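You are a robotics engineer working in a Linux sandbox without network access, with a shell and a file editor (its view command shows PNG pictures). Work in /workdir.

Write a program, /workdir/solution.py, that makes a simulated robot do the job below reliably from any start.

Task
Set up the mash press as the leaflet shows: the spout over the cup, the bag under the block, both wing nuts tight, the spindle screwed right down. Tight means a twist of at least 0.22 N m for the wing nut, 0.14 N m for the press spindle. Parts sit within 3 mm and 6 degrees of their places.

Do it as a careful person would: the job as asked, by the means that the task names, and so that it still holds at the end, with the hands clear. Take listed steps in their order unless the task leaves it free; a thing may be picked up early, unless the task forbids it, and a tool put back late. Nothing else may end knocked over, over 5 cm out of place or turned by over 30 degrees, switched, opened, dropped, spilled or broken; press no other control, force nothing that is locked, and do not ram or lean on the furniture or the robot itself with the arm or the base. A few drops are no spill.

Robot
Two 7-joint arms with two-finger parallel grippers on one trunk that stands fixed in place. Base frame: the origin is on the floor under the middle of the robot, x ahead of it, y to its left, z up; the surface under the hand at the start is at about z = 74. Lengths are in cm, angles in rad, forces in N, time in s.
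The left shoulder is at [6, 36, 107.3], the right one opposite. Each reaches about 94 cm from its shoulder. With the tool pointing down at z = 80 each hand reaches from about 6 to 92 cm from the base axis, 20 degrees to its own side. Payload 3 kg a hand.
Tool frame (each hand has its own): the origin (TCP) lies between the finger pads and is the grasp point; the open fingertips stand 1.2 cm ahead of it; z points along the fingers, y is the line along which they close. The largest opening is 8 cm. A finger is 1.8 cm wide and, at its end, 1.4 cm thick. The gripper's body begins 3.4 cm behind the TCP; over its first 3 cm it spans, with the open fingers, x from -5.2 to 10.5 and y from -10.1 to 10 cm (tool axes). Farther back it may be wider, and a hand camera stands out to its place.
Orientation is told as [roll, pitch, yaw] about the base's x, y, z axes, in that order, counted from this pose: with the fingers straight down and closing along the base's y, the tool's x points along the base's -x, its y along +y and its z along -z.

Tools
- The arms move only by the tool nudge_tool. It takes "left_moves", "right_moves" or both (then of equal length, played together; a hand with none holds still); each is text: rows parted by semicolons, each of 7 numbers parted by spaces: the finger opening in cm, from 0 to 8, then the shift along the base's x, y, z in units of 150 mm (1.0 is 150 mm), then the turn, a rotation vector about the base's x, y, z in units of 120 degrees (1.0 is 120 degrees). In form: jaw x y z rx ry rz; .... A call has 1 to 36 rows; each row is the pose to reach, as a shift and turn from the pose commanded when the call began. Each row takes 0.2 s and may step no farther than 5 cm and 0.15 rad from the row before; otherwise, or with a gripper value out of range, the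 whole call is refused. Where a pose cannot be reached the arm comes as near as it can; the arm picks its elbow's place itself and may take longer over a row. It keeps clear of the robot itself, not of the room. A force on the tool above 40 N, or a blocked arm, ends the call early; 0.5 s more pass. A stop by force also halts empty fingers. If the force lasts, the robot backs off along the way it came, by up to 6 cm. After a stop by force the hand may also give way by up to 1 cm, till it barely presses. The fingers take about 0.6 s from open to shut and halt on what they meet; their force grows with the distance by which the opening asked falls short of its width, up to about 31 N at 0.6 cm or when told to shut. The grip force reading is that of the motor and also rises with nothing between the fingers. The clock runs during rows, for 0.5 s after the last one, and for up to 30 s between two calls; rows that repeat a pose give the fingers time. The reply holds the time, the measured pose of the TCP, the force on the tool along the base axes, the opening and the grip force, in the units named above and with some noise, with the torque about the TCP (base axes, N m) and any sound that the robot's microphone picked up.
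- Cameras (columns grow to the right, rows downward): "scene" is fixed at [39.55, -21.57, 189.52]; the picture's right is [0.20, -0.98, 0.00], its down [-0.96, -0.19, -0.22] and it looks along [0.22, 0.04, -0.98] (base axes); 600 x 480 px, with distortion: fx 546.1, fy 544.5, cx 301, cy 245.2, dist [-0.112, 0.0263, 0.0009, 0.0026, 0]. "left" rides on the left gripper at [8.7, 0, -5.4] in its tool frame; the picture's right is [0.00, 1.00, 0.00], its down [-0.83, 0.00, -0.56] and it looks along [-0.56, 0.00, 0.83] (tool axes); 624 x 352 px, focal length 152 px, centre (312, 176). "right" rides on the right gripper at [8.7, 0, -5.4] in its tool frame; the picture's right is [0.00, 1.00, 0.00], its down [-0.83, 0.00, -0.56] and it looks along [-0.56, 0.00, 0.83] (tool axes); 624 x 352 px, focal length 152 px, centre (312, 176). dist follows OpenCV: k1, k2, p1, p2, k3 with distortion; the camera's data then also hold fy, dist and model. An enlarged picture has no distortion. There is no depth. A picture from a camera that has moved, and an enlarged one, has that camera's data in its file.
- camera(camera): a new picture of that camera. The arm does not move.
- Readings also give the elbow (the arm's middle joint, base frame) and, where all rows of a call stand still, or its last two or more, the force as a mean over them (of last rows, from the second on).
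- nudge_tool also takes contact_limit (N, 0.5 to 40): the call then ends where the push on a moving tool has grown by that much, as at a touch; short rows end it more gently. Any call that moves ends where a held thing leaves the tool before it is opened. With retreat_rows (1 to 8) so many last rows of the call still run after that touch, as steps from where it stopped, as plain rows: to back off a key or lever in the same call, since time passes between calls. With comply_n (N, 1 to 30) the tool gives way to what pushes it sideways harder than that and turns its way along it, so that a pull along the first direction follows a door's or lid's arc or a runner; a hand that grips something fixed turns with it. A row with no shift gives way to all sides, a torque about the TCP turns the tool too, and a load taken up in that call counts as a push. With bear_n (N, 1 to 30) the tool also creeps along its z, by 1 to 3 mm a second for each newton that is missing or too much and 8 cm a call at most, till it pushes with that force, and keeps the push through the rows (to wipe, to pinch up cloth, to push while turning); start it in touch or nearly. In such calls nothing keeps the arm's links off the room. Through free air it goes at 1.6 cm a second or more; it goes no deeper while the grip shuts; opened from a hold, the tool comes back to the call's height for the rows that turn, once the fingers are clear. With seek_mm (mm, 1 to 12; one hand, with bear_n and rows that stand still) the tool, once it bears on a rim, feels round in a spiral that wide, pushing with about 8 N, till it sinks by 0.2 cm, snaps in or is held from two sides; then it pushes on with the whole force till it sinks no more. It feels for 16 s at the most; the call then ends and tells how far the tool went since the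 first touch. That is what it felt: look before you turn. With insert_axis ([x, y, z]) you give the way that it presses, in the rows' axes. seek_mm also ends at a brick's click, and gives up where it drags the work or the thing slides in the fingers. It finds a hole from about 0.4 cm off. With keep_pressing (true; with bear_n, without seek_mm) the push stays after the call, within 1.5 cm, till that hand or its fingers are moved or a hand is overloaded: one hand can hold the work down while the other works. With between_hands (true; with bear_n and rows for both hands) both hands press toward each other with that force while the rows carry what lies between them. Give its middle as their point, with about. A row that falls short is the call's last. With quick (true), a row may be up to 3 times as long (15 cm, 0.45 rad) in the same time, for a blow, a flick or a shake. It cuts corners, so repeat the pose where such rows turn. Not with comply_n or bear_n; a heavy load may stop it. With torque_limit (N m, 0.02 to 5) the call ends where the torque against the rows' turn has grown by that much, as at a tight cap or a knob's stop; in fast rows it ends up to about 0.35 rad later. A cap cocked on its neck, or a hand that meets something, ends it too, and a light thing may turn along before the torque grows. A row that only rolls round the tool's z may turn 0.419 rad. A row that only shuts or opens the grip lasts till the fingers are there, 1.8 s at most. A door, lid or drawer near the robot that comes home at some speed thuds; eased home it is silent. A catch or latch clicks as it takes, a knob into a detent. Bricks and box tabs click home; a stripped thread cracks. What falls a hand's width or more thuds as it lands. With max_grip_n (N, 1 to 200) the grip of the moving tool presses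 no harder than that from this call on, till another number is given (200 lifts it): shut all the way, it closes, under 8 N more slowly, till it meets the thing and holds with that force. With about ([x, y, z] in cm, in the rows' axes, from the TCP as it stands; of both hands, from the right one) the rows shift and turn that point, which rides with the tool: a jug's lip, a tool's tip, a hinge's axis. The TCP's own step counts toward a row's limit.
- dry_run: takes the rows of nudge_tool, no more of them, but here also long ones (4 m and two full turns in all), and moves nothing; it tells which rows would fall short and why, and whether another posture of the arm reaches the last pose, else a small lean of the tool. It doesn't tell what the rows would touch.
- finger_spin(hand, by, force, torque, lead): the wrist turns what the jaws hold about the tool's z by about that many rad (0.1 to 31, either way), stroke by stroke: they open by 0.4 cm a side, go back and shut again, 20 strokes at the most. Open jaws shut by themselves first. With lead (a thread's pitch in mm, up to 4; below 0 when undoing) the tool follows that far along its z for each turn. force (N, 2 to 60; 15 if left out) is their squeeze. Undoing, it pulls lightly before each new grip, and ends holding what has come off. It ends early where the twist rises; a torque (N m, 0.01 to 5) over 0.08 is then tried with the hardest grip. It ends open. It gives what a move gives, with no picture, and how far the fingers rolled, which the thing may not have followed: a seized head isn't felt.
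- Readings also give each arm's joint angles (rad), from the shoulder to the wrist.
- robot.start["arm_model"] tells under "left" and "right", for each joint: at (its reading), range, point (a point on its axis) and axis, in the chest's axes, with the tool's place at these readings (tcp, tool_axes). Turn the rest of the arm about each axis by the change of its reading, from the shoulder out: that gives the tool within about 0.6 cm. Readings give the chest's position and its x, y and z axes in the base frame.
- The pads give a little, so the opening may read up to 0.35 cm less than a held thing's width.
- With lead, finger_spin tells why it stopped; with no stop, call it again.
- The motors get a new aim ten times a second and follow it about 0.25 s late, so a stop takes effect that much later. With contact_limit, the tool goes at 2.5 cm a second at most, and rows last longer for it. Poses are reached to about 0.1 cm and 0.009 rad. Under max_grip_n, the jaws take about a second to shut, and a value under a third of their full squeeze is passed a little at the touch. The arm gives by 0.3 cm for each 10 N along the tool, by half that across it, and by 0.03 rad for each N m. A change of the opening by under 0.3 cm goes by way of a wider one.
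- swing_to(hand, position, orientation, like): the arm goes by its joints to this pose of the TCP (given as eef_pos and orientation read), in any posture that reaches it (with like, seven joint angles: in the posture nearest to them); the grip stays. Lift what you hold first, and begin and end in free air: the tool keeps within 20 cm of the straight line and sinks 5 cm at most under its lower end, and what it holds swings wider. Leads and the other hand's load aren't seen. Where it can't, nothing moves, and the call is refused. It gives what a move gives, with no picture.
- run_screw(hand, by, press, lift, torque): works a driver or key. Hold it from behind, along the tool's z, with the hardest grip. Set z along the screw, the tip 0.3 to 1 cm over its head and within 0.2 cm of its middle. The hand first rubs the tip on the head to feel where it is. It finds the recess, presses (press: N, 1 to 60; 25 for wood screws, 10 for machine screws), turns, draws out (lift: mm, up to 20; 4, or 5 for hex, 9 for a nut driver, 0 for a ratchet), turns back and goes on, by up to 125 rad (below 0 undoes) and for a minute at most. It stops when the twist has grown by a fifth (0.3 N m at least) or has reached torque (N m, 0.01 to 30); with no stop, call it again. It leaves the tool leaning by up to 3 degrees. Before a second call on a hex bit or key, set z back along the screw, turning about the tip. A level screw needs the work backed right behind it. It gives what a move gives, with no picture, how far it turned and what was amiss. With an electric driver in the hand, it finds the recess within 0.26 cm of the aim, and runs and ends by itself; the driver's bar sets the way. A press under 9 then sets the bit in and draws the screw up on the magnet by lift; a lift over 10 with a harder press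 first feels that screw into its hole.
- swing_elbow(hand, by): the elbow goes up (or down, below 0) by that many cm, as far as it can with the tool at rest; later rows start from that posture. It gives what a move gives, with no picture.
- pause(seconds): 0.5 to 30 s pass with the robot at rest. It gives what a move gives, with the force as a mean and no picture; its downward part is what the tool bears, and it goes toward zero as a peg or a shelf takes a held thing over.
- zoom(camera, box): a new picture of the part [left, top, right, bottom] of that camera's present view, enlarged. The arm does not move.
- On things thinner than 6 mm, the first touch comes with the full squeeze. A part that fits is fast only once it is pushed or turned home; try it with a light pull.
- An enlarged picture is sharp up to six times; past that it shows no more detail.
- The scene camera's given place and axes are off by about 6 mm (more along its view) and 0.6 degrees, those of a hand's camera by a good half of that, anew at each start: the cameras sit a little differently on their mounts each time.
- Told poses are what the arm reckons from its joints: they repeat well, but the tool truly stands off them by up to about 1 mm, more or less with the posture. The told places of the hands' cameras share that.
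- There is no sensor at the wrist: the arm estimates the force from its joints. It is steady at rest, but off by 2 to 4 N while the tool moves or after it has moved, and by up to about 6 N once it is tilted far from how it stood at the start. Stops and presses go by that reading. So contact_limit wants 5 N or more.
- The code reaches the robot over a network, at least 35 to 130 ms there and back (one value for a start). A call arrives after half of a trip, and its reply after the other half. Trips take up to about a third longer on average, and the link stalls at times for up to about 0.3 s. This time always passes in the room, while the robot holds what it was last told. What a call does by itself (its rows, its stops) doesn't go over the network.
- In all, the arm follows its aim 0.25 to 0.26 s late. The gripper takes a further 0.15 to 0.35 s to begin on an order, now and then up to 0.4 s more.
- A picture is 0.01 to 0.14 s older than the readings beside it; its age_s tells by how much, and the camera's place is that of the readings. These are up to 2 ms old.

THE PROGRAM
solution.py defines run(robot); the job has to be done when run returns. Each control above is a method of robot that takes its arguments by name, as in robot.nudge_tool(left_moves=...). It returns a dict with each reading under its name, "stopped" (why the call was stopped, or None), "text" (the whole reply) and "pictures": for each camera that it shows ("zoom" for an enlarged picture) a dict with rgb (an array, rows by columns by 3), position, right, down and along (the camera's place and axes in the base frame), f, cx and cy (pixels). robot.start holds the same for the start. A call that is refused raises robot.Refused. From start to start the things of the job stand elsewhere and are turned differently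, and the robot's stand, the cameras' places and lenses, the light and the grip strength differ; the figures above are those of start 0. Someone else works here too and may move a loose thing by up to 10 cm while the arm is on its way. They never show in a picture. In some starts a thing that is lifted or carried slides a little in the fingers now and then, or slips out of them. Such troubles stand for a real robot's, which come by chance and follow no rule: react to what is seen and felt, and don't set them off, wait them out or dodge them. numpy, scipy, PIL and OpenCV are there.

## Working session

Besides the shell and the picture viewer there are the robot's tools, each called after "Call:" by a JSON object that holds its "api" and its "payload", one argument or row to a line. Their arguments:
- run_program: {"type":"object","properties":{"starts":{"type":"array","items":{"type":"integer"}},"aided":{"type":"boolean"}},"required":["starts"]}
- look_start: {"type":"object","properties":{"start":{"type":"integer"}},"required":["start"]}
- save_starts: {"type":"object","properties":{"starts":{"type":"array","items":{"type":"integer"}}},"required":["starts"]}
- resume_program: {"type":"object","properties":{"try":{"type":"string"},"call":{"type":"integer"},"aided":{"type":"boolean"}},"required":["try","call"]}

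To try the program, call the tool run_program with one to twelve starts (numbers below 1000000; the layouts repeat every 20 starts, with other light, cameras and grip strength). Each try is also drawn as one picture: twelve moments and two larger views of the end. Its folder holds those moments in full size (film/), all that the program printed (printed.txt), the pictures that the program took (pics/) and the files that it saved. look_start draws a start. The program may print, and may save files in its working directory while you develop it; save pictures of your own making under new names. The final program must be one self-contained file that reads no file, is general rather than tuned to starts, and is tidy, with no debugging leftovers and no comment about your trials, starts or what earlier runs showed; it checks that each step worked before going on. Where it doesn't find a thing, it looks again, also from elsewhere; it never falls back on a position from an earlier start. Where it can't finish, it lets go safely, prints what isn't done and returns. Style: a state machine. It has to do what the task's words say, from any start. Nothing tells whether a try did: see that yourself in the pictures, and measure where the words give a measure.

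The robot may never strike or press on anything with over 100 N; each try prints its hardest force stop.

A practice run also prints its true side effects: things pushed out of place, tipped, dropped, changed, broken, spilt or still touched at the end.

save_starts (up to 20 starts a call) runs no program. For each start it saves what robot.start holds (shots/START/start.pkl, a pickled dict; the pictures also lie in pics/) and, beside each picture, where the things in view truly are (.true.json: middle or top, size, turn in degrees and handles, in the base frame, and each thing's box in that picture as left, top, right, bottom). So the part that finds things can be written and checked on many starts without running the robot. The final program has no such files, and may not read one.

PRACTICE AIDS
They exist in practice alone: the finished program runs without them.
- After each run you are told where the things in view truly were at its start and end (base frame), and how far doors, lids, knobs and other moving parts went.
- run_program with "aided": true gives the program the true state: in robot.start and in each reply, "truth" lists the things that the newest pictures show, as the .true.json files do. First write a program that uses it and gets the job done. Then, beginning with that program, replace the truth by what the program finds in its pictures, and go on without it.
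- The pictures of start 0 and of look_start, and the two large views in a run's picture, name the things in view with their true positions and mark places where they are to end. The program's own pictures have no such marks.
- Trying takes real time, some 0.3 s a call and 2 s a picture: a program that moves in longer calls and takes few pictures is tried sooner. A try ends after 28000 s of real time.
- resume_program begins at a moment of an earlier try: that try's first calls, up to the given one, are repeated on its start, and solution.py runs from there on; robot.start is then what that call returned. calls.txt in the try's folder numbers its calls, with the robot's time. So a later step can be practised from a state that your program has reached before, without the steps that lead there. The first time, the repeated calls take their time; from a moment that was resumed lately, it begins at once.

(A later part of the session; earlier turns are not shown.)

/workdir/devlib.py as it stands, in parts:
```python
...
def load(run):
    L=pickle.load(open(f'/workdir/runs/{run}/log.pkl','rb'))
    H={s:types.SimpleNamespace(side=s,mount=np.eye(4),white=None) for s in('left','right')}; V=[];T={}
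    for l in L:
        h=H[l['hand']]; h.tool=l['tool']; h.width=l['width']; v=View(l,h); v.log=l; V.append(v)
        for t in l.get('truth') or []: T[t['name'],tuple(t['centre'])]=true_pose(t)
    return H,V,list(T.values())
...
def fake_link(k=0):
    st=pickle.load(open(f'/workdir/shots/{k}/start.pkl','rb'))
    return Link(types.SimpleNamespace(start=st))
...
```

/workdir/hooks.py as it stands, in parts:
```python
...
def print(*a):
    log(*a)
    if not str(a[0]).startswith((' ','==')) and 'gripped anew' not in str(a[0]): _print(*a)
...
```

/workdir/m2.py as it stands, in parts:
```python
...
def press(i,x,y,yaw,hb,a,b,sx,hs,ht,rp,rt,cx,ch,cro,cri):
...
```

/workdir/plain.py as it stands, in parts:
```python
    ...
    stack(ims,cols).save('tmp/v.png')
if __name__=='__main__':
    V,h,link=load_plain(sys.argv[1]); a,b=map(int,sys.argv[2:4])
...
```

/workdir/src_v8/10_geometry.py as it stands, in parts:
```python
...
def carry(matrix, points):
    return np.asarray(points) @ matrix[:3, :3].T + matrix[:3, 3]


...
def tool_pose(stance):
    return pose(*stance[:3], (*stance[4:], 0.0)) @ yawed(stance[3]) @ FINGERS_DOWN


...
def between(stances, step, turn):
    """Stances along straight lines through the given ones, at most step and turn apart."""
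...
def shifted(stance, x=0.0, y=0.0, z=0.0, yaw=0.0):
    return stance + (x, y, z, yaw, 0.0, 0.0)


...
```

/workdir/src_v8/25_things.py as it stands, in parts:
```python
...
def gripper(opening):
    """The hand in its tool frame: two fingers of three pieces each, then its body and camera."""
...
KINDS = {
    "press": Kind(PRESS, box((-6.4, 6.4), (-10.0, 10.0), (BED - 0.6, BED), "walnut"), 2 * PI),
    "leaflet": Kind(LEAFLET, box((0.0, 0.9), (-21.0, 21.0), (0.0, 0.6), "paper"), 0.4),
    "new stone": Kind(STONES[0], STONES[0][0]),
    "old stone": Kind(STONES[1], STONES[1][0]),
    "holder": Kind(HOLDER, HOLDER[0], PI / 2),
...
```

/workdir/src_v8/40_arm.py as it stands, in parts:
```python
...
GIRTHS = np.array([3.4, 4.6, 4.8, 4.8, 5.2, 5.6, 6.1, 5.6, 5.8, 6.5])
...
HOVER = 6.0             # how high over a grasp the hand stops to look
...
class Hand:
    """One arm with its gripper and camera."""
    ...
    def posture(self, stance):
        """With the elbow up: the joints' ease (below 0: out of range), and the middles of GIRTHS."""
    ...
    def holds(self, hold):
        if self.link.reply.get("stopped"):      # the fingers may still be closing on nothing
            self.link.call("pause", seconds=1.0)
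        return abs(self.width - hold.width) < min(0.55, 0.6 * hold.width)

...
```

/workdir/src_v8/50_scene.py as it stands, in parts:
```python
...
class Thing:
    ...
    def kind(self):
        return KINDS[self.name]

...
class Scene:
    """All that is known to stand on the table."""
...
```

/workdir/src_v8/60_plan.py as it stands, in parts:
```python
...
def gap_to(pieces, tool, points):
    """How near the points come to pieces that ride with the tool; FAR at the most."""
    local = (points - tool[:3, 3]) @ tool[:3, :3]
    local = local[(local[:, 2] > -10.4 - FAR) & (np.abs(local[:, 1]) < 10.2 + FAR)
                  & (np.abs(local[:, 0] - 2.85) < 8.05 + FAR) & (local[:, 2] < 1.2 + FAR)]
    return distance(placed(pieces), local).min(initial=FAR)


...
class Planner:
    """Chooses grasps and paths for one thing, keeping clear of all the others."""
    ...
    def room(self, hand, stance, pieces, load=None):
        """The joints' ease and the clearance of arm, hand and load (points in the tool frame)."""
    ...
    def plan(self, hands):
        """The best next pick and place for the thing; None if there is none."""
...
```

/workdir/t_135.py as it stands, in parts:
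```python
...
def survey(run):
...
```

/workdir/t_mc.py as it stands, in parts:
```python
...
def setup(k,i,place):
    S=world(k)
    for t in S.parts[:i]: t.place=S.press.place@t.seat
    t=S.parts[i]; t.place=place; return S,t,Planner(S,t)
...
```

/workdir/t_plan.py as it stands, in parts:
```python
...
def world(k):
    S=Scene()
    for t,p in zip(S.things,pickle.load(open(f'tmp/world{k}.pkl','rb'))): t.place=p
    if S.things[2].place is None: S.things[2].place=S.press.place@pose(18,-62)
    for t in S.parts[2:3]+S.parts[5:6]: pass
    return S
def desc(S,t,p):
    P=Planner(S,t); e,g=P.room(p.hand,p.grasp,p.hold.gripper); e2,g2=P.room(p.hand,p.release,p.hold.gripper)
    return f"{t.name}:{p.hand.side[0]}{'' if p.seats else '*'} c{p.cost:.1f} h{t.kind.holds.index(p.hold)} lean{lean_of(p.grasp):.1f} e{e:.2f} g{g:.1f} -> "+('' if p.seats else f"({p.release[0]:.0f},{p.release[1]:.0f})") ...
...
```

```bash
cd /workdir && cat > t_135b.py <<'E'
from t_135 import *
import os
if not os.path.exists('tmp/sc135.pkl'):
    V,H,sc,views=survey('067_start135'); pickle.dump([t.place for t in sc.things],open('tmp/sc135.pkl','wb'))
sc=Scene()
for t,p in zip(sc.things,pickle.load(open('tmp/sc135.pkl','rb'))): t.place=p
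for t in sc.parts[:-1]: t.place=sc.press.place@t.seat
link=fake_link(135); hands=[Hand(link,'right'),Hand(link,'left')]; part=sc.parts[-1]; P=Planner(sc,part)
if __name__=='__main__':
    p=P.plan(hands); print(p.hand.side,p.cost,part.kind.holds.index(p.hold),p.grasp,p.release)
    h=p.hand; Hand.stance=property(lambda s:p.grasp); Hand.width=property(lambda s:1.3); h.jaw=0
    path=P.path(h,shifted(p.release,z=2),p.held); rows=between([p.grasp,*path[:-1]],4.0,0.13); hold=carry(sc.things[5].place,KINDS['holder'].cloud); tr=cKDTree(hold)
    for i,s in enumerate(rows):
        T=tool_pose(s); pts=carry(T@p.held,part.kind.skin)
        print(i,s,'load low %.1f'%(pts[:,2].min()-74),'load-holder %.1f'%tr.query(pts)[0].min(),'hand-holder %.1f'%gap_to(gripper(1.3),T,hold),'knob',carry(T@p.held,(0,0,9.2)))
E
python3 t_135b.py; python3 plain.py 067_start135 0 0 594 598 609 612 614 743 762 781 823 >/dev/null
```

```text
right 1.8584498377073007 16 [ 84.11 -48.54  75.71   1.45  -0.     0.  ] [ 53.58 -43.69  75.95   2.5   -0.    -0.  ]
0 [ 84.11 -48.54  78.9    1.45   0.     0.  ] load low 3.0 load-holder 5.1 hand-holder 2.0 knob [ 83.77 -51.48  79.42]
1 [ 82.21 -48.24  78.9    1.52   0.     0.  ] load low 3.0 load-holder 3.5 hand-holder 2.0 knob [ 82.05 -51.19  79.42]
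2 [ 80.3  -47.93  81.24   1.59   0.     0.  ] load low 5.3 load-holder 3.2 hand-holder 2.0 knob [ 80.34 -50.89  81.76]
3 [ 78.39 -47.63  81.5    1.65   0.     0.  ] load low 5.6 load-holder 2.5 hand-holder 2.0 knob [ 78.62 -50.58  82.02]
4 [ 76.48 -47.33  81.5    1.72   0.     0.  ] load low 5.6 load-holder 2.0 hand-holder 2.0 knob [ 76.91 -50.25  82.02]
5 [ 74.57 -47.02  81.5    1.78   0.     0.  ] load low 5.6 load-holder 2.0 hand-holder 2.0 knob [ 75.19 -49.91  82.02]
6 [ 72.66 -46.72  81.5    1.85   0.     0.  ] load low 5.6 load-holder 2.0 hand-holder 2.0 knob [ 73.47 -49.56  82.02]
7 [ 70.76 -46.42  81.5    1.91   0.     0.  ] load low 5.6 load-holder 2.0 hand-holder 2.0 knob [ 71.74 -49.2   82.02]
8 [ 68.85 -46.11  81.5    1.98   0.     0.  ] load low 5.6 load-holder 2.0 hand-holder 2.0 knob [ 70.02 -48.83  82.02]
9 [ 66.94 -45.81  81.5    2.04   0.     0.  ] load low 5.6 load-holder 2.2 hand-holder 2.0 knob [ 68.28 -48.44  82.02]
10 [ 65.03 -45.51  81.35   2.11   0.     0.  ] load low 5.4 load-holder 2.8 hand-holder 2.0 knob [ 66.54 -48.05  81.87]
11 [ 63.12 -45.2   80.01   2.17   0.     0.  ] load low 4.1 load-holder 3.2 hand-holder 2.0 knob [ 64.8  -47.64  80.54]
12 [ 61.21 -44.9   78.9    2.24   0.     0.  ] load low 3.0 load-holder 4.5 hand-holder 2.0 knob [ 63.05 -47.22  79.42]
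13 [ 59.31 -44.6   78.9    2.3    0.     0.  ] load low 3.0 load-holder 6.2 hand-holder 2.0 knob [ 61.28 -46.79  79.42]
14 [ 57.4  -44.29  78.9    2.37   0.     0.  ] load low 3.0 load-holder 8.1 hand-holder 2.0 knob [ 59.52 -46.35  79.42]
15 [ 55.49 -43.99  78.9    2.44   0.     0.  ] load low 3.0 load-holder 9.9 hand-holder 2.0 knob [ 57.74 -45.91  79.42]
16 [ 53.58 -43.69  78.9    2.5    0.     0.  ] load low 3.0 load-holder 11.7 hand-holder 2.0 knob [ 55.95 -45.45  79.42]
```

View /workdir/tmp/v.png

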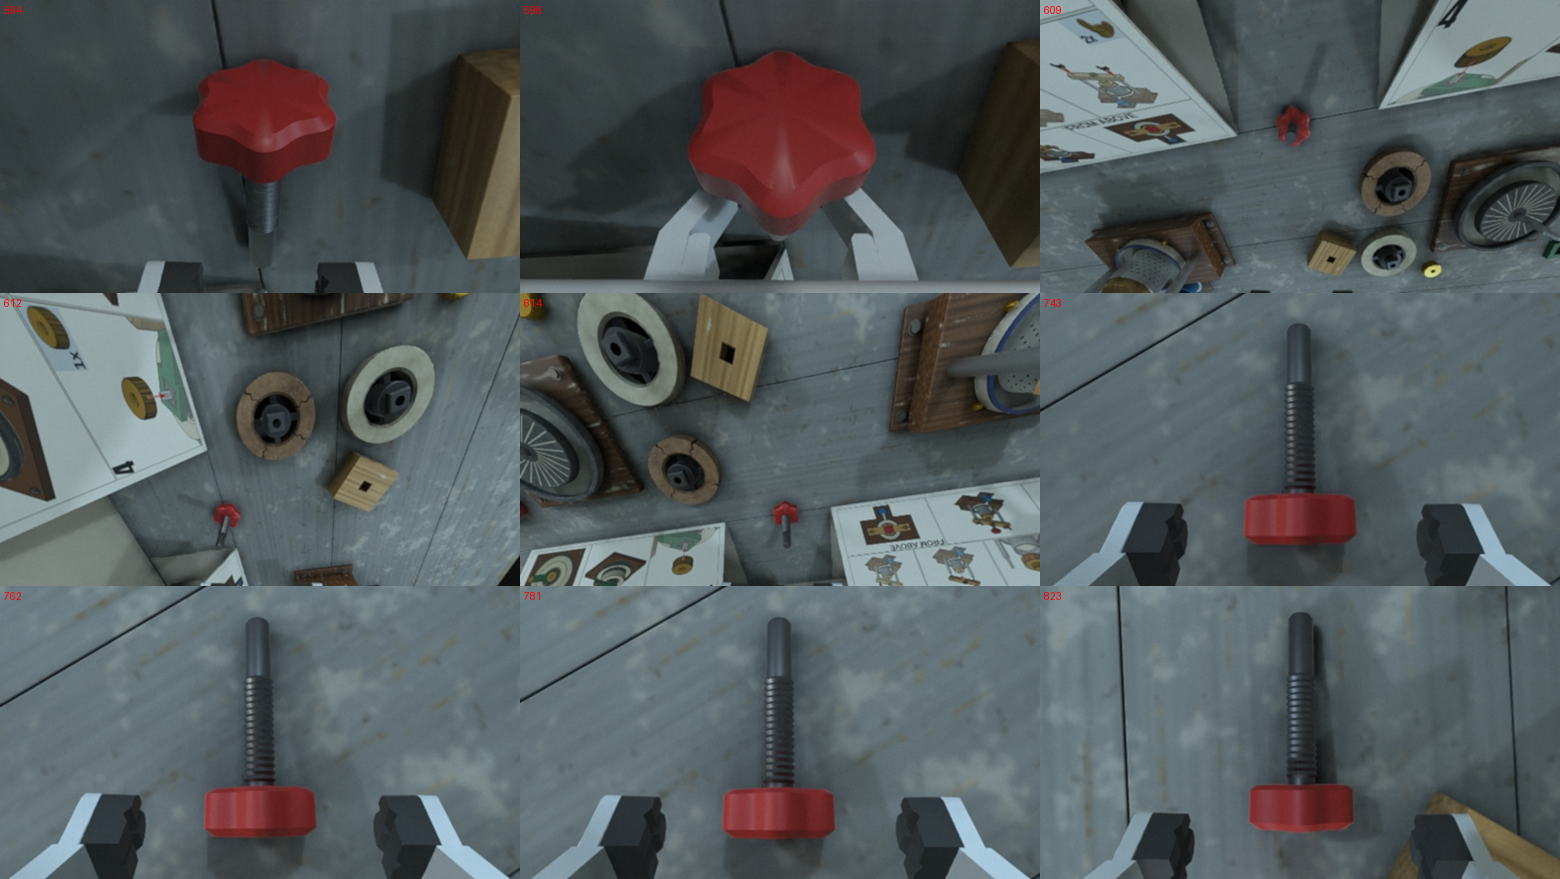

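```bash
cd /workdir && grep -l "could not get over" runs/0[4-6]*/printed.txt; for s in 132 133; do echo == $s; python3 plain.py 067_start$s 150 260 | tr -s ' ' | awk '$2>400 && $2<620' | paste - - | cut -c1-140; done; grep -h -A1 "== PLAN block" runs/061_start92/log.txt runs/061_start93/log.txt | grep plan | cut -c1-170
```

```text
runs/043_start23/printed.txt
runs/059_start82/printed.txt
runs/067_start132/printed.txt
runs/067_start133/printed.txt
== 132
184 403.2 [ 78.5 -21.24 101.09 -1.5 -0. -0.01]	189 414.4 [ 83.27 -30.47 83.76 1.31 0.29 -0.07]
194 421.9 [ 83.26 -30.52 77.83 1.31 0.29 -0.07]	200 430.7 [ 71.97 -13.95 91.8 1.12 0.27 -0.13]
208 441.8 [ 71.91 -13.91 97.52 1.42 0. 0. ]	211 446.3 [ 71.96 -13.96 97.58 -0.18 -0. 0. ]
214 450.9 [ 42.57 -26.38 81.56 1.05 -0. 0. ]	218 457.5 [ 42.64 -26.32 75.63 1.06 0. 0. ]
221 463.8 [ 71.93 -13.99 97.7 1.58 -0. -0. ]	230 477.4 [ 71.95 -14. 99.41 1.42 -0. -0. ]
232 481.1 [ 71.94 -13.97 99.42 -0.18 -0. -0. ]	235 486.5 [ 68.4 -45.46 81.52 0.09 0. 0. ]
242 498.7 [ 69.86 -35.53 101.05 -1.72 0. -0. ]	245 503.2 [ 58.5 -44.01 101.05 -0.15 -0. -0. ]
247 506.9 [ 66.96 -55.26 101.03 1.42 -0. 0. ]	249 510.5 [ 78.25 -46.86 101. 2.99 -0.01 -0. ]
253 525.9 [ 64.19 -41.98 81.57 0.07 0. -0. ]	258 532.9 [ 64.21 -41.9 75.52 0.08 0. -0. ]
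== 133
180 400.1 [ 71.89 -13.94 97.47 -0.18 0. 0. ]	182 405.4 [66.55 -7.06 97.57 2.23 -0. -0.01]
185 409.7 [ 63.35 -15.55 97.49 3.32 -0.01 -0. ]	187 416.8 [ 78.92 -23.42 100.94 3.32 -0. -0. ]
189 421.1 [ 79.9 -32.62 100.98 1.74 0. 0. ]	191 425.1 [ 73.83 -24.23 100.91 0.17 0. 0. ]
194 429.9 [ 76.75 -14.25 100.97 -1.4 -0. 0.01]	198 439.7 [ 83.66 -22.56 83.62 -1.04 0.13 0.08]
202 452.6 [ 83.83 -22.59 83.75 1.33 0.44 -0.11]	207 459.9 [ 83.81 -22.63 77.8 1.32 0.44 -0.11]
212 471.4 [ 71.89 -13.93 91.81 1.9 0.43 0.15]	219 482.5 [ 71.92 -13.84 97.47 1.42 0. -0. ]
221 486.3 [ 71.97 -13.88 97.5 -0.18 -0. 0. ]	224 490.8 [ 45.17 -26.04 81.59 -0.25 -0. 0. ]
228 497.6 [ 45.21 -26.08 75.51 -0.25 0. -0. ]	230 504.5 [ 71.83 -13.98 97.6 1.57 0. -0. ]
237 516.8 [ 71.85 -13.9 99.33 1.42 0. -0. ]	239 520.6 [ 71.87 -13.97 99.35 -0.18 0. -0. ]
242 525.4 [ 58.41 -38.18 81.4 0.22 0. -0. ]	246 531.8 [ 58.32 -38.24 75.46 0.23 -0. 0. ]
248 536.4 [ 71.91 -21.74 97.51 0.59 -0. -0. ]	257 549.4 [ 71.9 -21.78 99.44 1.31 -0. -0. ]
259 553.1 [ 71.96 -21.75 99.44 -0.29 -0. -0. ]	
   plan right hold 11 cost 1.2 grasp [ 83.38 -30.38  77.76   1.31   0.29  -0.08] release [ 72.06 -13.91  88.41   1.11   0.27  -0.13] seats True tipped 0.00>0.00 cpu 2.0
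   plan right hold 0 cost 3.6 grasp [ 83.83 -22.53  77.67   1.57  -0.15  -0.  ] release [ 72.05 -13.91  88.32   0.98  -0.12   0.08] seats True tipped 0.00>0.00 cpu 3.7
```

```bash
cd /workdir && cat > t_blk.py <<'E'
from t_mc import *
for k in (12,13):
    S,t,P=setup(k,4,world(k).parts[4].place); p=P.plan(hands); e,l=p.hand.posture(p.grasp); print(k,desc(S,t,p),p.grasp,(P.tree.query(l)[0]-GIRTHS)[:7].round(1))
    Q=Planner(S); goal=shifted(p.grasp,z=HOVER); h=p.hand
    for z in (0,4,8,12,16,20,24,28): print('   ',z,np.round(Q.room(h,shifted(goal,z=z),gripper(4.5)),2))
E
python3 t_blk.py; python3 plain.py 067_start134 0 600 x 2>/dev/null | tr -s ' ' | paste - - | cut -c1-140; grep -n pause runs/067_start134/calls.txt | cut -d: -f2 | sed 's/ s pause//' | paste -s
```

```text
12 block:r c1.2 h11 lean0.3 e0.67 g0.6 ->  yaw1.1 lean0.3 e0.72 g1.3 [ 83.37 -30.43  77.76   1.31   0.29  -0.08] [ 6.8 10.6 12.8 10.   7.7  4.5  2.2]
    0 [0.75 2.  ]
    4 [0.76 2.  ]
    8 [0.77 2.  ]
    12 [0.73 2.  ]
    16 [0.64 2.  ]
    20 [0.51 2.  ]
    24 [0.35 2.  ]
    28 [0.15 2.  ]
13 block:r* c2.7 h11 lean0.4 e0.43 g0.3 -> (54,4) yaw1.4 lean0.4 e0.84 g2.0 [ 83.92 -22.68  77.82  -1.79   0.44  -0.1 ] [3.3 7.3 9.  5.5 2.6 0.7 1. ]
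    0 [0.4  0.77]
    4 [0.37 0.77]
    8 [0.34 1.18]
    12 [0.31 2.  ]
    16 [0.28 2.  ]
    20 [0.24 2.  ]
    24 [0.2 2. ]
    28 [0.16 2.  ]
39 107.7 [65.06 1.26 82.76 2.36 0. 0.01]	44 115.9 [64.97 1.23 76.71 2.36 0. 0. ]
48 124.2 [66.95 -8.98 80.31 0.2 -0. 0.01]	64 164.4 [65.97 7.54 81.81 -0.04 -0. 0. ]
69 171.7 [65.99 7.54 75.78 -0.03 -0. 0. ]	96 246.9 [49.75 10.98 81.8 1. 0. 0. ]
101 254.1 [49.79 11.05 75.83 1. 0. -0. ]	105 261.5 [72.01 -7.2 83.5 1.22 0. -0. ]
120 291.1 [82.6 13.32 85.73 -0.52 -0.08 -0.13]	125 298.6 [82.6 13.36 79.7 -0.51 -0.08 -0.13]
145 343.6 [54.01 11.97 85.57 1.31 0. -0. ]	150 351.6 [54.02 12.07 79.6 1.32 0. -0. ]
153 358.1 [77.01 -9.04 87.72 0.79 0.01 0. ]	166 387.8 [78.05 24.59 84.5 -0.52 0. -0. ]
170 395.3 [77.98 24.65 78.56 -0.52 0. -0. ]	190 461.5 [54.06 11.88 84.44 1.32 0. 0. ]
195 470.7 [54.02 11.85 78.41 1.32 0. 0. ]	197 475.9 [76.97 -9. 92.41 0.79 0. -0. ]
215 509.8 [ 86.29 -25.51 83.78 1.05 0.39 -0.22]	219 516.6 [ 86.36 -25.46 77.79 1.05 0.39 -0.22]
221 523.3 [76.93 -9.08 91.76 1.18 0.42 -0.17]	235 544.2 [ 52.82 -25.16 81.57 1.09 0. 0. ]
239 551.0 [ 52.81 -25.18 75.63 1.1 0. 0. ]	254 579.0 [ 64.29 -33.34 81.47 1.76 0. 0. ]
258 585.3 [ 64.32 -33.33 75.5 1.76 0. 0. ]	349 752.8 [ 73.88 -25.52 81.49 0.29 0.04 -0.14]
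353 759.1 [ 73.89 -25.45 75.56 0.29 0.04 -0.14]	455 936.1 [ 83.74 -38.72 82.22 2.47 -0.38 -0.47]
459 942.9 [ 83.59 -38.58 76.24 2.48 -0.37 -0.47]	
52 130.8	109 268.3	157 364.7	225 530.1	265 599.0	337 726.4	338 727.5	339 728.6	359 773.0	424 893.9	425 895.0	427 896.9	428 898.0	429 899.0	431 900.9	432 902.0	433 903.1	435 905.0	436 906.1	437 907.2	439 909.1	440 910.2	441 911.3	443 913.2	444 914.3	445 915.4	466 958.2	468 966.0	517 1059.2	518 1060.3	519 1061.4	521 1063.3	522 1064.4	523 1065.5	525 1067.4	526 1068.5	527 1069.5	529 1071.5	530 1072.5	531 1073.6	545 1088.5	546 1089.6	547 1090.7
```

```bash
cd /workdir && ls && grep -n "low_ways" -r src && sed -n '/^def low_ways/,/^def /p' src/60_plan.py; diff -r src src_v8 && echo same
```

```text
__pycache__
brief.sh
build.sh
calib_test.py
dev.json
dev.py
devlib.py
ed.py
expl.py
finals.py
finals2.py
geo.py
hooks.py
last.sh
lay.py
lib_now.py
m1.py
m2.py
m3.py
m4.py
m5.py
meas.py
mont.py
pics
plain.py
runs
sec.sh
shots
showlog.py
solution.py
solution_062.py
solution_v8.py
src
src_v1
src_v2
src_v3
src_v4
src_v5
src_v6
src_v7
src_v8
start0
summ.py
t1.py
t_127.py
t_127b.py
t_127c.py
t_127d.py
t_135.py
t_135b.py
t_78.py
t_82.py
t_a.py
t_acc.py
t_app.py
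t_arm.py
t_b.py
t_bag.py
t_bag2.py
t_bag3.py
t_bag4.py
t_bag5.py
t_bag6.py
t_bel.py
t_bias.py
t_blk.py
t_bulge.py
t_bulge2.py
t_bulge3.py
t_cal.py
t_close.py
t_cmp.py
t_cmp2.py
t_col.py
t_col2.py
t_det.py
t_dim.py
t_dims.py
t_fall.py
t_fk.py
t_g.py
t_gap.py
t_grip.py
t_held.py
t_hunt.py
t_hunt2.py
t_l6.py
t_leaf.py
t_low.py
t_low2.py
t_map.py
t_mc.py
t_mc2.py
t_mem.py
t_mill.py
t_moved.py
t_mv.py
t_neg.py
t_nut.py
t_opt.py
t_p2.py
t_pan.py
t_path.py
t_plan.py
t_press.py
t_show.py
t_slid.py
t_sp.py
t_tone.py
t_top.py
t_v.py
t_v2.py
t_why.py
t_world.py
tmp
src/60_plan.py:229:        low = [] if held is None else self.low_ways(start, goal, pieces, load)
src/60_plan.py:250:    def low_ways(self, start, goal, pieces, load):
same
```

```bash
cd /workdir && cat src/60_plan.py
```

```text
# ------------------------------------------------------------------------------------ planning

PITCHES = 0.15 * np.arange(-7, 8)
LEANS = np.array([pose(turn=(roll, 0, 0)) @ pose(turn=(0, pitch, 0)) @ FINGERS_DOWN
                  for pitch, roll in product(0.1 * np.arange(-13, 14), 0.25 * np.arange(-3, 4))])
FAR = 2.0
STAGING_COST = 1.0


def gap_to(pieces, tool, points):
    """How near the points come to pieces that ride with the tool; FAR at the most."""
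    local = (points - tool[:3, 3]) @ tool[:3, :3]
    local = local[(local[:, 2] > -10.4 - FAR) & (np.abs(local[:, 1]) < 10.2 + FAR)
                  & (np.abs(local[:, 0] - 2.85) < 8.05 + FAR) & (local[:, 2] < 1.2 + FAR)]
    return distance(placed(pieces), local).min(initial=FAR)


def lowest(pieces, tool):
    """The height above the table of the lowest corner of boxes that ride with the tool."""
    ups = tool[..., 2, :]
    corners = [ups @ piece.frame[:, 3] - np.abs(ups[..., :3]) @ piece.half for piece in pieces]
    return np.min(corners, axis=0) - TABLE


def detours(start, goal):
    """The stops of ways to the goal: straight, or in a curve to come in from one side."""
    yield [start, goal]
    for radius, angle, aside in product((11, 18), np.arange(12) * PI / 6, (-9, 0, 9)):
        gate = shifted(goal, radius * np.cos(angle), radius * np.sin(angle))
        bend = shifted((start + gate) / 2, *unit((gate - start)[1::-1]) * (aside, -aside))
        if all(41 < x < 86 and -52 < y < max(start[1], goal[1]) + 3 for x, y in (gate[:2], bend[:2])):
            yield [start, bend, gate, goal]


class Relief:
    """The height of what stands on the table, each thing taken 1.1 cm wider all round."""
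    CORNER, CELL = np.array([0.0, -120.0]), 0.25

    def __init__(self, points):
        heights = np.zeros((520, 800), np.float32)
        np.maximum.at(heights, self.cells(points), points[:, 2] - TABLE)
        self.heights = cv2.dilate(heights, cv2.getStructuringElement(cv2.MORPH_ELLIPSE, (9, 9)))

    def cells(self, points):
        cells = ((points[..., :2] - self.CORNER) / self.CELL).astype(int).clip(0, (519, 799))
        return cells[..., 0], cells[..., 1]

    def under(self, points):
        return self.heights[self.cells(points)]


@dataclass
class Plan:
    """One pick and place: to the thing's seat, or to a better spot on the table."""
    hand: Hand
    hold: Hold
    grasp: np.ndarray           # the stance in which the thing is gripped
    held: np.ndarray            # the thing's pose in the tool frame once it is gripped
    cost: float
    release: np.ndarray = None  # the stance in which it is let go
    seats: bool = False
    seen: np.ndarray = None     # the thing's pose in the tool frame by its outline alone
    misses: int = 0


class Planner:
    """Chooses grasps and paths for one thing, keeping clear of all the others."""

    def __init__(self, scene, thing=None):
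        self.scene, self.thing = scene, thing
        self.points = scene.cloud(thing)
        self.tree = cKDTree(self.points)

    def room(self, hand, stance, pieces, load=None):
        """The joints' ease and the clearance of arm, hand and load (points in the tool frame)."""
        ease, links = hand.posture(stance)
        tool = tool_pose(stance)
        if ease < 0.03 or lowest(pieces, tool) < 0.03:
            return -1.0, -1.0
        beside = np.minimum(self.tree.query(links, distance_upper_bound=12)[0], links[:, 2] - TABLE)
        gaps = [gap_to(pieces, tool, self.points), (beside - GIRTHS).min() / (2 + lean_of(stance))]
        if load is not None:
            gaps.append(self.tree.query(carry(tool, load), distance_upper_bound=FAR)[0].min())
        return ease, min(gaps)

    def cost(self, hand, stance, hold):
        """The risk of a stance with open fingers and of the way down to it; endless if there is no room."""
        ease, gap = self.room(hand, stance, hold.gripper)
        for rise in range(6, 19, 3) if gap > 0.12 else ():
            gap = min(gap, gap_to(hold.gripper, tool_pose(shifted(stance, z=rise)), self.points) - 0.2)
        if gap < 0.12:
            return np.inf
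        return (1.5 * max(0.5 - ease, 0) + 0.5 * max(1 / gap - 1 / 1.3, 0)
                + 0.02 * abs(stance[3] - hand.bearing(tool_pose(stance)) - 0.4 * hand.sign))

    def reaches(self, hands, place, rolls=(0.0,)):
        """Ways to grip the thing at this place, not yet checked, the plainest first."""
        plans = []
        for hold, roll in product(self.thing.kind.holds, rolls):
            frame = place @ hold.frame
            slope = roll + (0.0 if hold.by_tips else np.arcsin(np.clip(frame[2, 0], -1, 1)))
            for side, pitch in product((-1, 1), PITCHES if abs(frame[2, 0]) < 0.48 + abs(roll) else ()):
                tool = (yawed(yaw_of(frame), *frame[:3, 3]) @ pose(turn=(0, -slope, 0))
                        @ pose(turn=(pitch, 0, 0)) @ yawed(side * PI / 2) @ FINGERS_DOWN @ pose(z=-hold.back))
                lift = max(hold.floor + 0.25 - lowest(hold.gripper[:6], tool), 0.0)
                tool[2, 3] += lift
                tool[:2, 3] += hold.by_tips * np.clip(2 * tool[2, 0], -0.28, 0.28) * tool[:2, 0]
                for skew in hold.skews if lift < (1.05 if hold.by_tips else 0.85) else ():
                    turned = yawed(skew, *frame[:2, 3]) @ pose(*-frame[:2, 3]) @ tool
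                    failed = sum(np.linalg.norm((turned - other)[:3] * (8, 8, 8, 1)) < 4
                                 for other in self.thing.failures)
                    cost = (hold.risk + 0.8 * (abs(pitch) + abs(slope) + abs(skew) + lift) + 3 * abs(roll)
                            + 0.6 * failed)
                    plans += [Plan(hand, hold, hand.stance_for(turned), inverse(tool) @ place,
                                   cost + 0.3 * (hand.sign < 0)) for hand in hands]
        return sorted(plans, key=lambda plan: plan.cost)

    def grasp_cost(self, plan, place):
        """The cost of a plan with the risk of its grasp added."""
        own = carry(place, self.thing.kind.cloud)
        cost = self.cost(plan.hand, plan.grasp, plan.hold)
        if np.isinf(cost) or gap_to(plan.hold.gripper, tool_pose(plan.grasp), own) < 0.1:
            return np.inf
        if plan.hand.posture(shifted(plan.grasp, z=HOVER))[0] < 0:
            return np.inf
        return plan.cost + cost

    def best_release(self, plan, places, most_lean):
        """The cost and the stance of the best way to put the held thing at one of these places."""
        options = [(np.inf, None)]
        for place in places:
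            stance = plan.hand.stance_for(place @ inverse(plan.held))
            if lean_of(stance) < most_lean and plan.hand.posture(shifted(stance, z=HOVER))[0] > 0:
                options.append((self.cost(plan.hand, stance, plan.hold) + lean_of(stance), stance))
        return min(options, key=lambda option: option[0])

    def direct(self, hand, place, limit=np.inf):
        """The best plan that takes the thing from this place to its seat, if any is below limit."""
        seat = self.scene.seat_of(self.thing) @ pose(z=self.thing.drop)
        step = {"pan": 2 * PI, "beam": PI}.get(self.thing.name, PI / 16)
        seats = [seat @ yawed(yaw) for yaw in np.arange(0, 2 * PI, step)]
        best, known = None, {}
        for plan in self.reaches([hand], place):
            if plan.hold.seats and plan.cost < limit and (cost := self.grasp_cost(plan, place)) < limit:
                key = (plan.held[:3, 2:] if len(seats) > 2 else plan.held).round(2).tobytes()
                if key not in known:
                    known[key] = self.best_release(plan, seats, 0.85)
                cost += known[key][0] + 4 * max(plan.held[0, 2] - 0.2, 0)   # its foot is to stay in view
                if cost < limit:
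                    limit = cost
                    best = replace(plan, cost=limit, release=known[key][1], seats=True)
        return best

    def spots(self, hand, start):
        """Free spots on the table within easy reach of this and the right hand, the best first."""
        grid = np.array(list(product(range(44, 66, 2), range(-50 if hand.sign > 0 else -20, 14, 2))), float)
        free = cKDTree(self.points[:, :2]).query(grid)[0]
        merit = np.minimum(free, 13) - 0.06 * np.linalg.norm(grid - start, axis=1)
        merit -= 0.1 * np.abs(grid[:, 0] - 54)
        spots = []
        for spot in grid[np.argsort(-merit)]:
            if all(np.linalg.norm(spot - other) > 7 for other in spots):
                spots.append(spot)
        return spots[:5]

    def attitudes(self, plan):
        """The best ways to set the held thing down, as (cost, its pose over the table's origin).

        A fallen thing is to be turned till it settles by itself as it rests. Failing that, it is
        laid squarely on its side, where it stays and can be gripped better.
        """
        kind = self.thing.kind
        tools = tool_pose(plan.grasp)[None] if kind.rests(self.thing.place) else LEANS
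        places = tools @ plan.held
        points = carry_each(places, kind.cloud)
        bottoms = points[..., 2].min(axis=1)
        falls = np.maximum(bottoms - TABLE + 0.45 - lowest(plan.hold.gripper, tools), 0.0)
        before, after = abs(kind.tipped(self.thing.place)), np.abs(kind.tipped(places))
        costs = np.where(after < 0.7, 3 * after + 1.5 * (after > 0.45),
                         11 - 3 * np.clip(before, PI / 2, 2.2) + 3 * np.abs(after - PI / 2))
        costs += 1.5 * falls + (PI - tilt_of(tools)) ** 2
        return [(costs[k], pose(*-points[k, :, :2].mean(axis=0), TABLE + falls[k] - bottoms[k]) @ places[k])
                for k in np.argsort(costs)[:2] if falls[k] < 2.5]

    def staged(self, plan, lying, right):
        """The plan with a spot added to set the thing down, from which the right hand can go on."""
        kind, best = self.thing.kind, replace(plan, cost=99.0)
        for spot in self.spots(plan.hand, plan.grasp[:2]):
            moved = [yawed(yaw, *spot) @ lying for yaw in np.arange(12) * PI / 6]
            moved = [place for place in moved
                     if self.tree.query(carry(place, kind.cloud), distance_upper_bound=FAR)[0].min() > 1.5]
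            for places in [[place] for place in moved] if kind.period_at(lying) else [moved]:
                cost, release = self.best_release(plan, places, 1.5)
                cost += plan.cost
                if cost < best.cost and kind.rests(self.thing.place):
                    onward = self.direct(right, kind.settled(places[0]), best.cost - cost)
                    cost += onward.cost if onward else np.inf
                if cost < best.cost:
                    best = replace(plan, cost=cost, release=release)
            if best.release is not None:
                return best
        return None

    def by_stages(self, hands, rolls):
        """The best plan that sets the thing down elsewhere, with the pads rolled off its faces that far."""
        place, options = self.thing.place, []
        for plan in self.reaches(hands, place, rolls):
            promising = len(options) < 6 or plan.cost < options[5][0].cost
            if promising and np.isfinite(cost := self.grasp_cost(plan, place)):
                options += [(replace(plan, cost=cost + more), lying) for more, lying in self.attitudes(plan)]
                options.sort(key=lambda option: option[0].cost)
        return next(filter(None, (self.staged(*option, hands[0]) for option in options[:6])), None)

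    def plan(self, hands):
        """The best next pick and place for the thing; None if there is none."""
        right, place = hands[0], self.thing.place
        direct = self.direct(right, place) if abs(self.thing.kind.tipped(place)) < 0.13 else None
        if direct and direct.cost < STAGING_COST + 0.6:
            return direct
        staged = self.by_stages(hands, (0.0,))
        if direct:
            return staged if staged and staged.cost + STAGING_COST < direct.cost else direct
        return staged or self.by_stages(hands, (-0.35, -0.18, 0.18, 0.35))

    def path(self, hand, goal, held=None):
        """Stances that lead to the goal; None if there is no way."""
        start, pieces = hand.stance, gripper(max(hand.jaw, hand.width))
        load = None if held is None else carry(held, self.thing.kind.skin)
        low = [] if held is None else self.low_ways(start, goal, pieces, load)
        for floor, gap, choice in ((2.0, 1.0, low), (7.0, 1.5, self.high_ways(hand, start, goal))):
            for ways in choice:
                if all(self.passable(hand, stance, pieces, load, floor, gap)
                       for stance in between(ways, 2.0, 0.2)):
                    return [*ways, goal]
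        return None

    def passable(self, hand, stance, pieces, load, floor, gap):
        tool = tool_pose(stance)
        bottom = lowest(pieces, tool) if load is None else carry(tool, load)[:, 2].min() - TABLE
        return bottom > floor and self.room(hand, stance, pieces, load)[1] > gap

    @staticmethod
    def high_ways(hand, start, goal):
        """Ways up, across and down, the lowest first."""
        middle = stance_at(*hand.shoulder[:2] + 56 * unit((start + goal)[:2] / 2 - hand.shoulder[:2]),
                           0.0, (start[3] + goal[3]) / 2)
        for stops, height in product(([start, goal], [start, middle, goal]), TABLE + np.arange(10, 39, 4)):
            yield [np.r_[stop[:2], max(stop[2], height), stop[3:]] for stop in stops]

    def low_ways(self, start, goal, pieces, load):
        """Ways on which a load stays low and over bare table; where a fall does least harm first."""
        relief, body = Relief(self.points), np.vstack([load, skin(pieces, 1.5)[0]])
        options = []
        for stops in detours(start * (1, 1, 0, 1, 1, 1), goal * (1, 1, 0, 1, 1, 1)):
            ways = np.array([stops[0], *between(stops, 2.0, 0.13)])
            points = np.array([carry(tool_pose(stance), body) for stance in ways])
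            ground = relief.under(points)
            for floor in (3.0, 8.0, 14.0):
                need = TABLE + (np.maximum(ground + 2.0, floor) - points[..., 2]).max(axis=1)
                need = np.maximum(ndimage.maximum_filter1d(need, 3), np.r_[start[2], 0 * need[2:], goal[2]])
                heights = np.minimum(np.maximum.accumulate(need), np.maximum.accumulate(need[::-1])[::-1])
                fall = heights + points[:, :len(load), 2].min(axis=1) - TABLE
                harm = np.where(ground[:, :len(load)].max(axis=1) > 0, 3 * fall + 5, fall)
                rows = 1 + np.abs(np.diff(heights, prepend=start[2])) / 4
                rows[-1] += (heights[-1] - goal[2]) / 4
                options.append((harm @ rows, np.c_[ways[:, :2], heights, ways[:, 3:]]))
        return [ways for _, ways in sorted(options, key=lambda option: option[0])]
```

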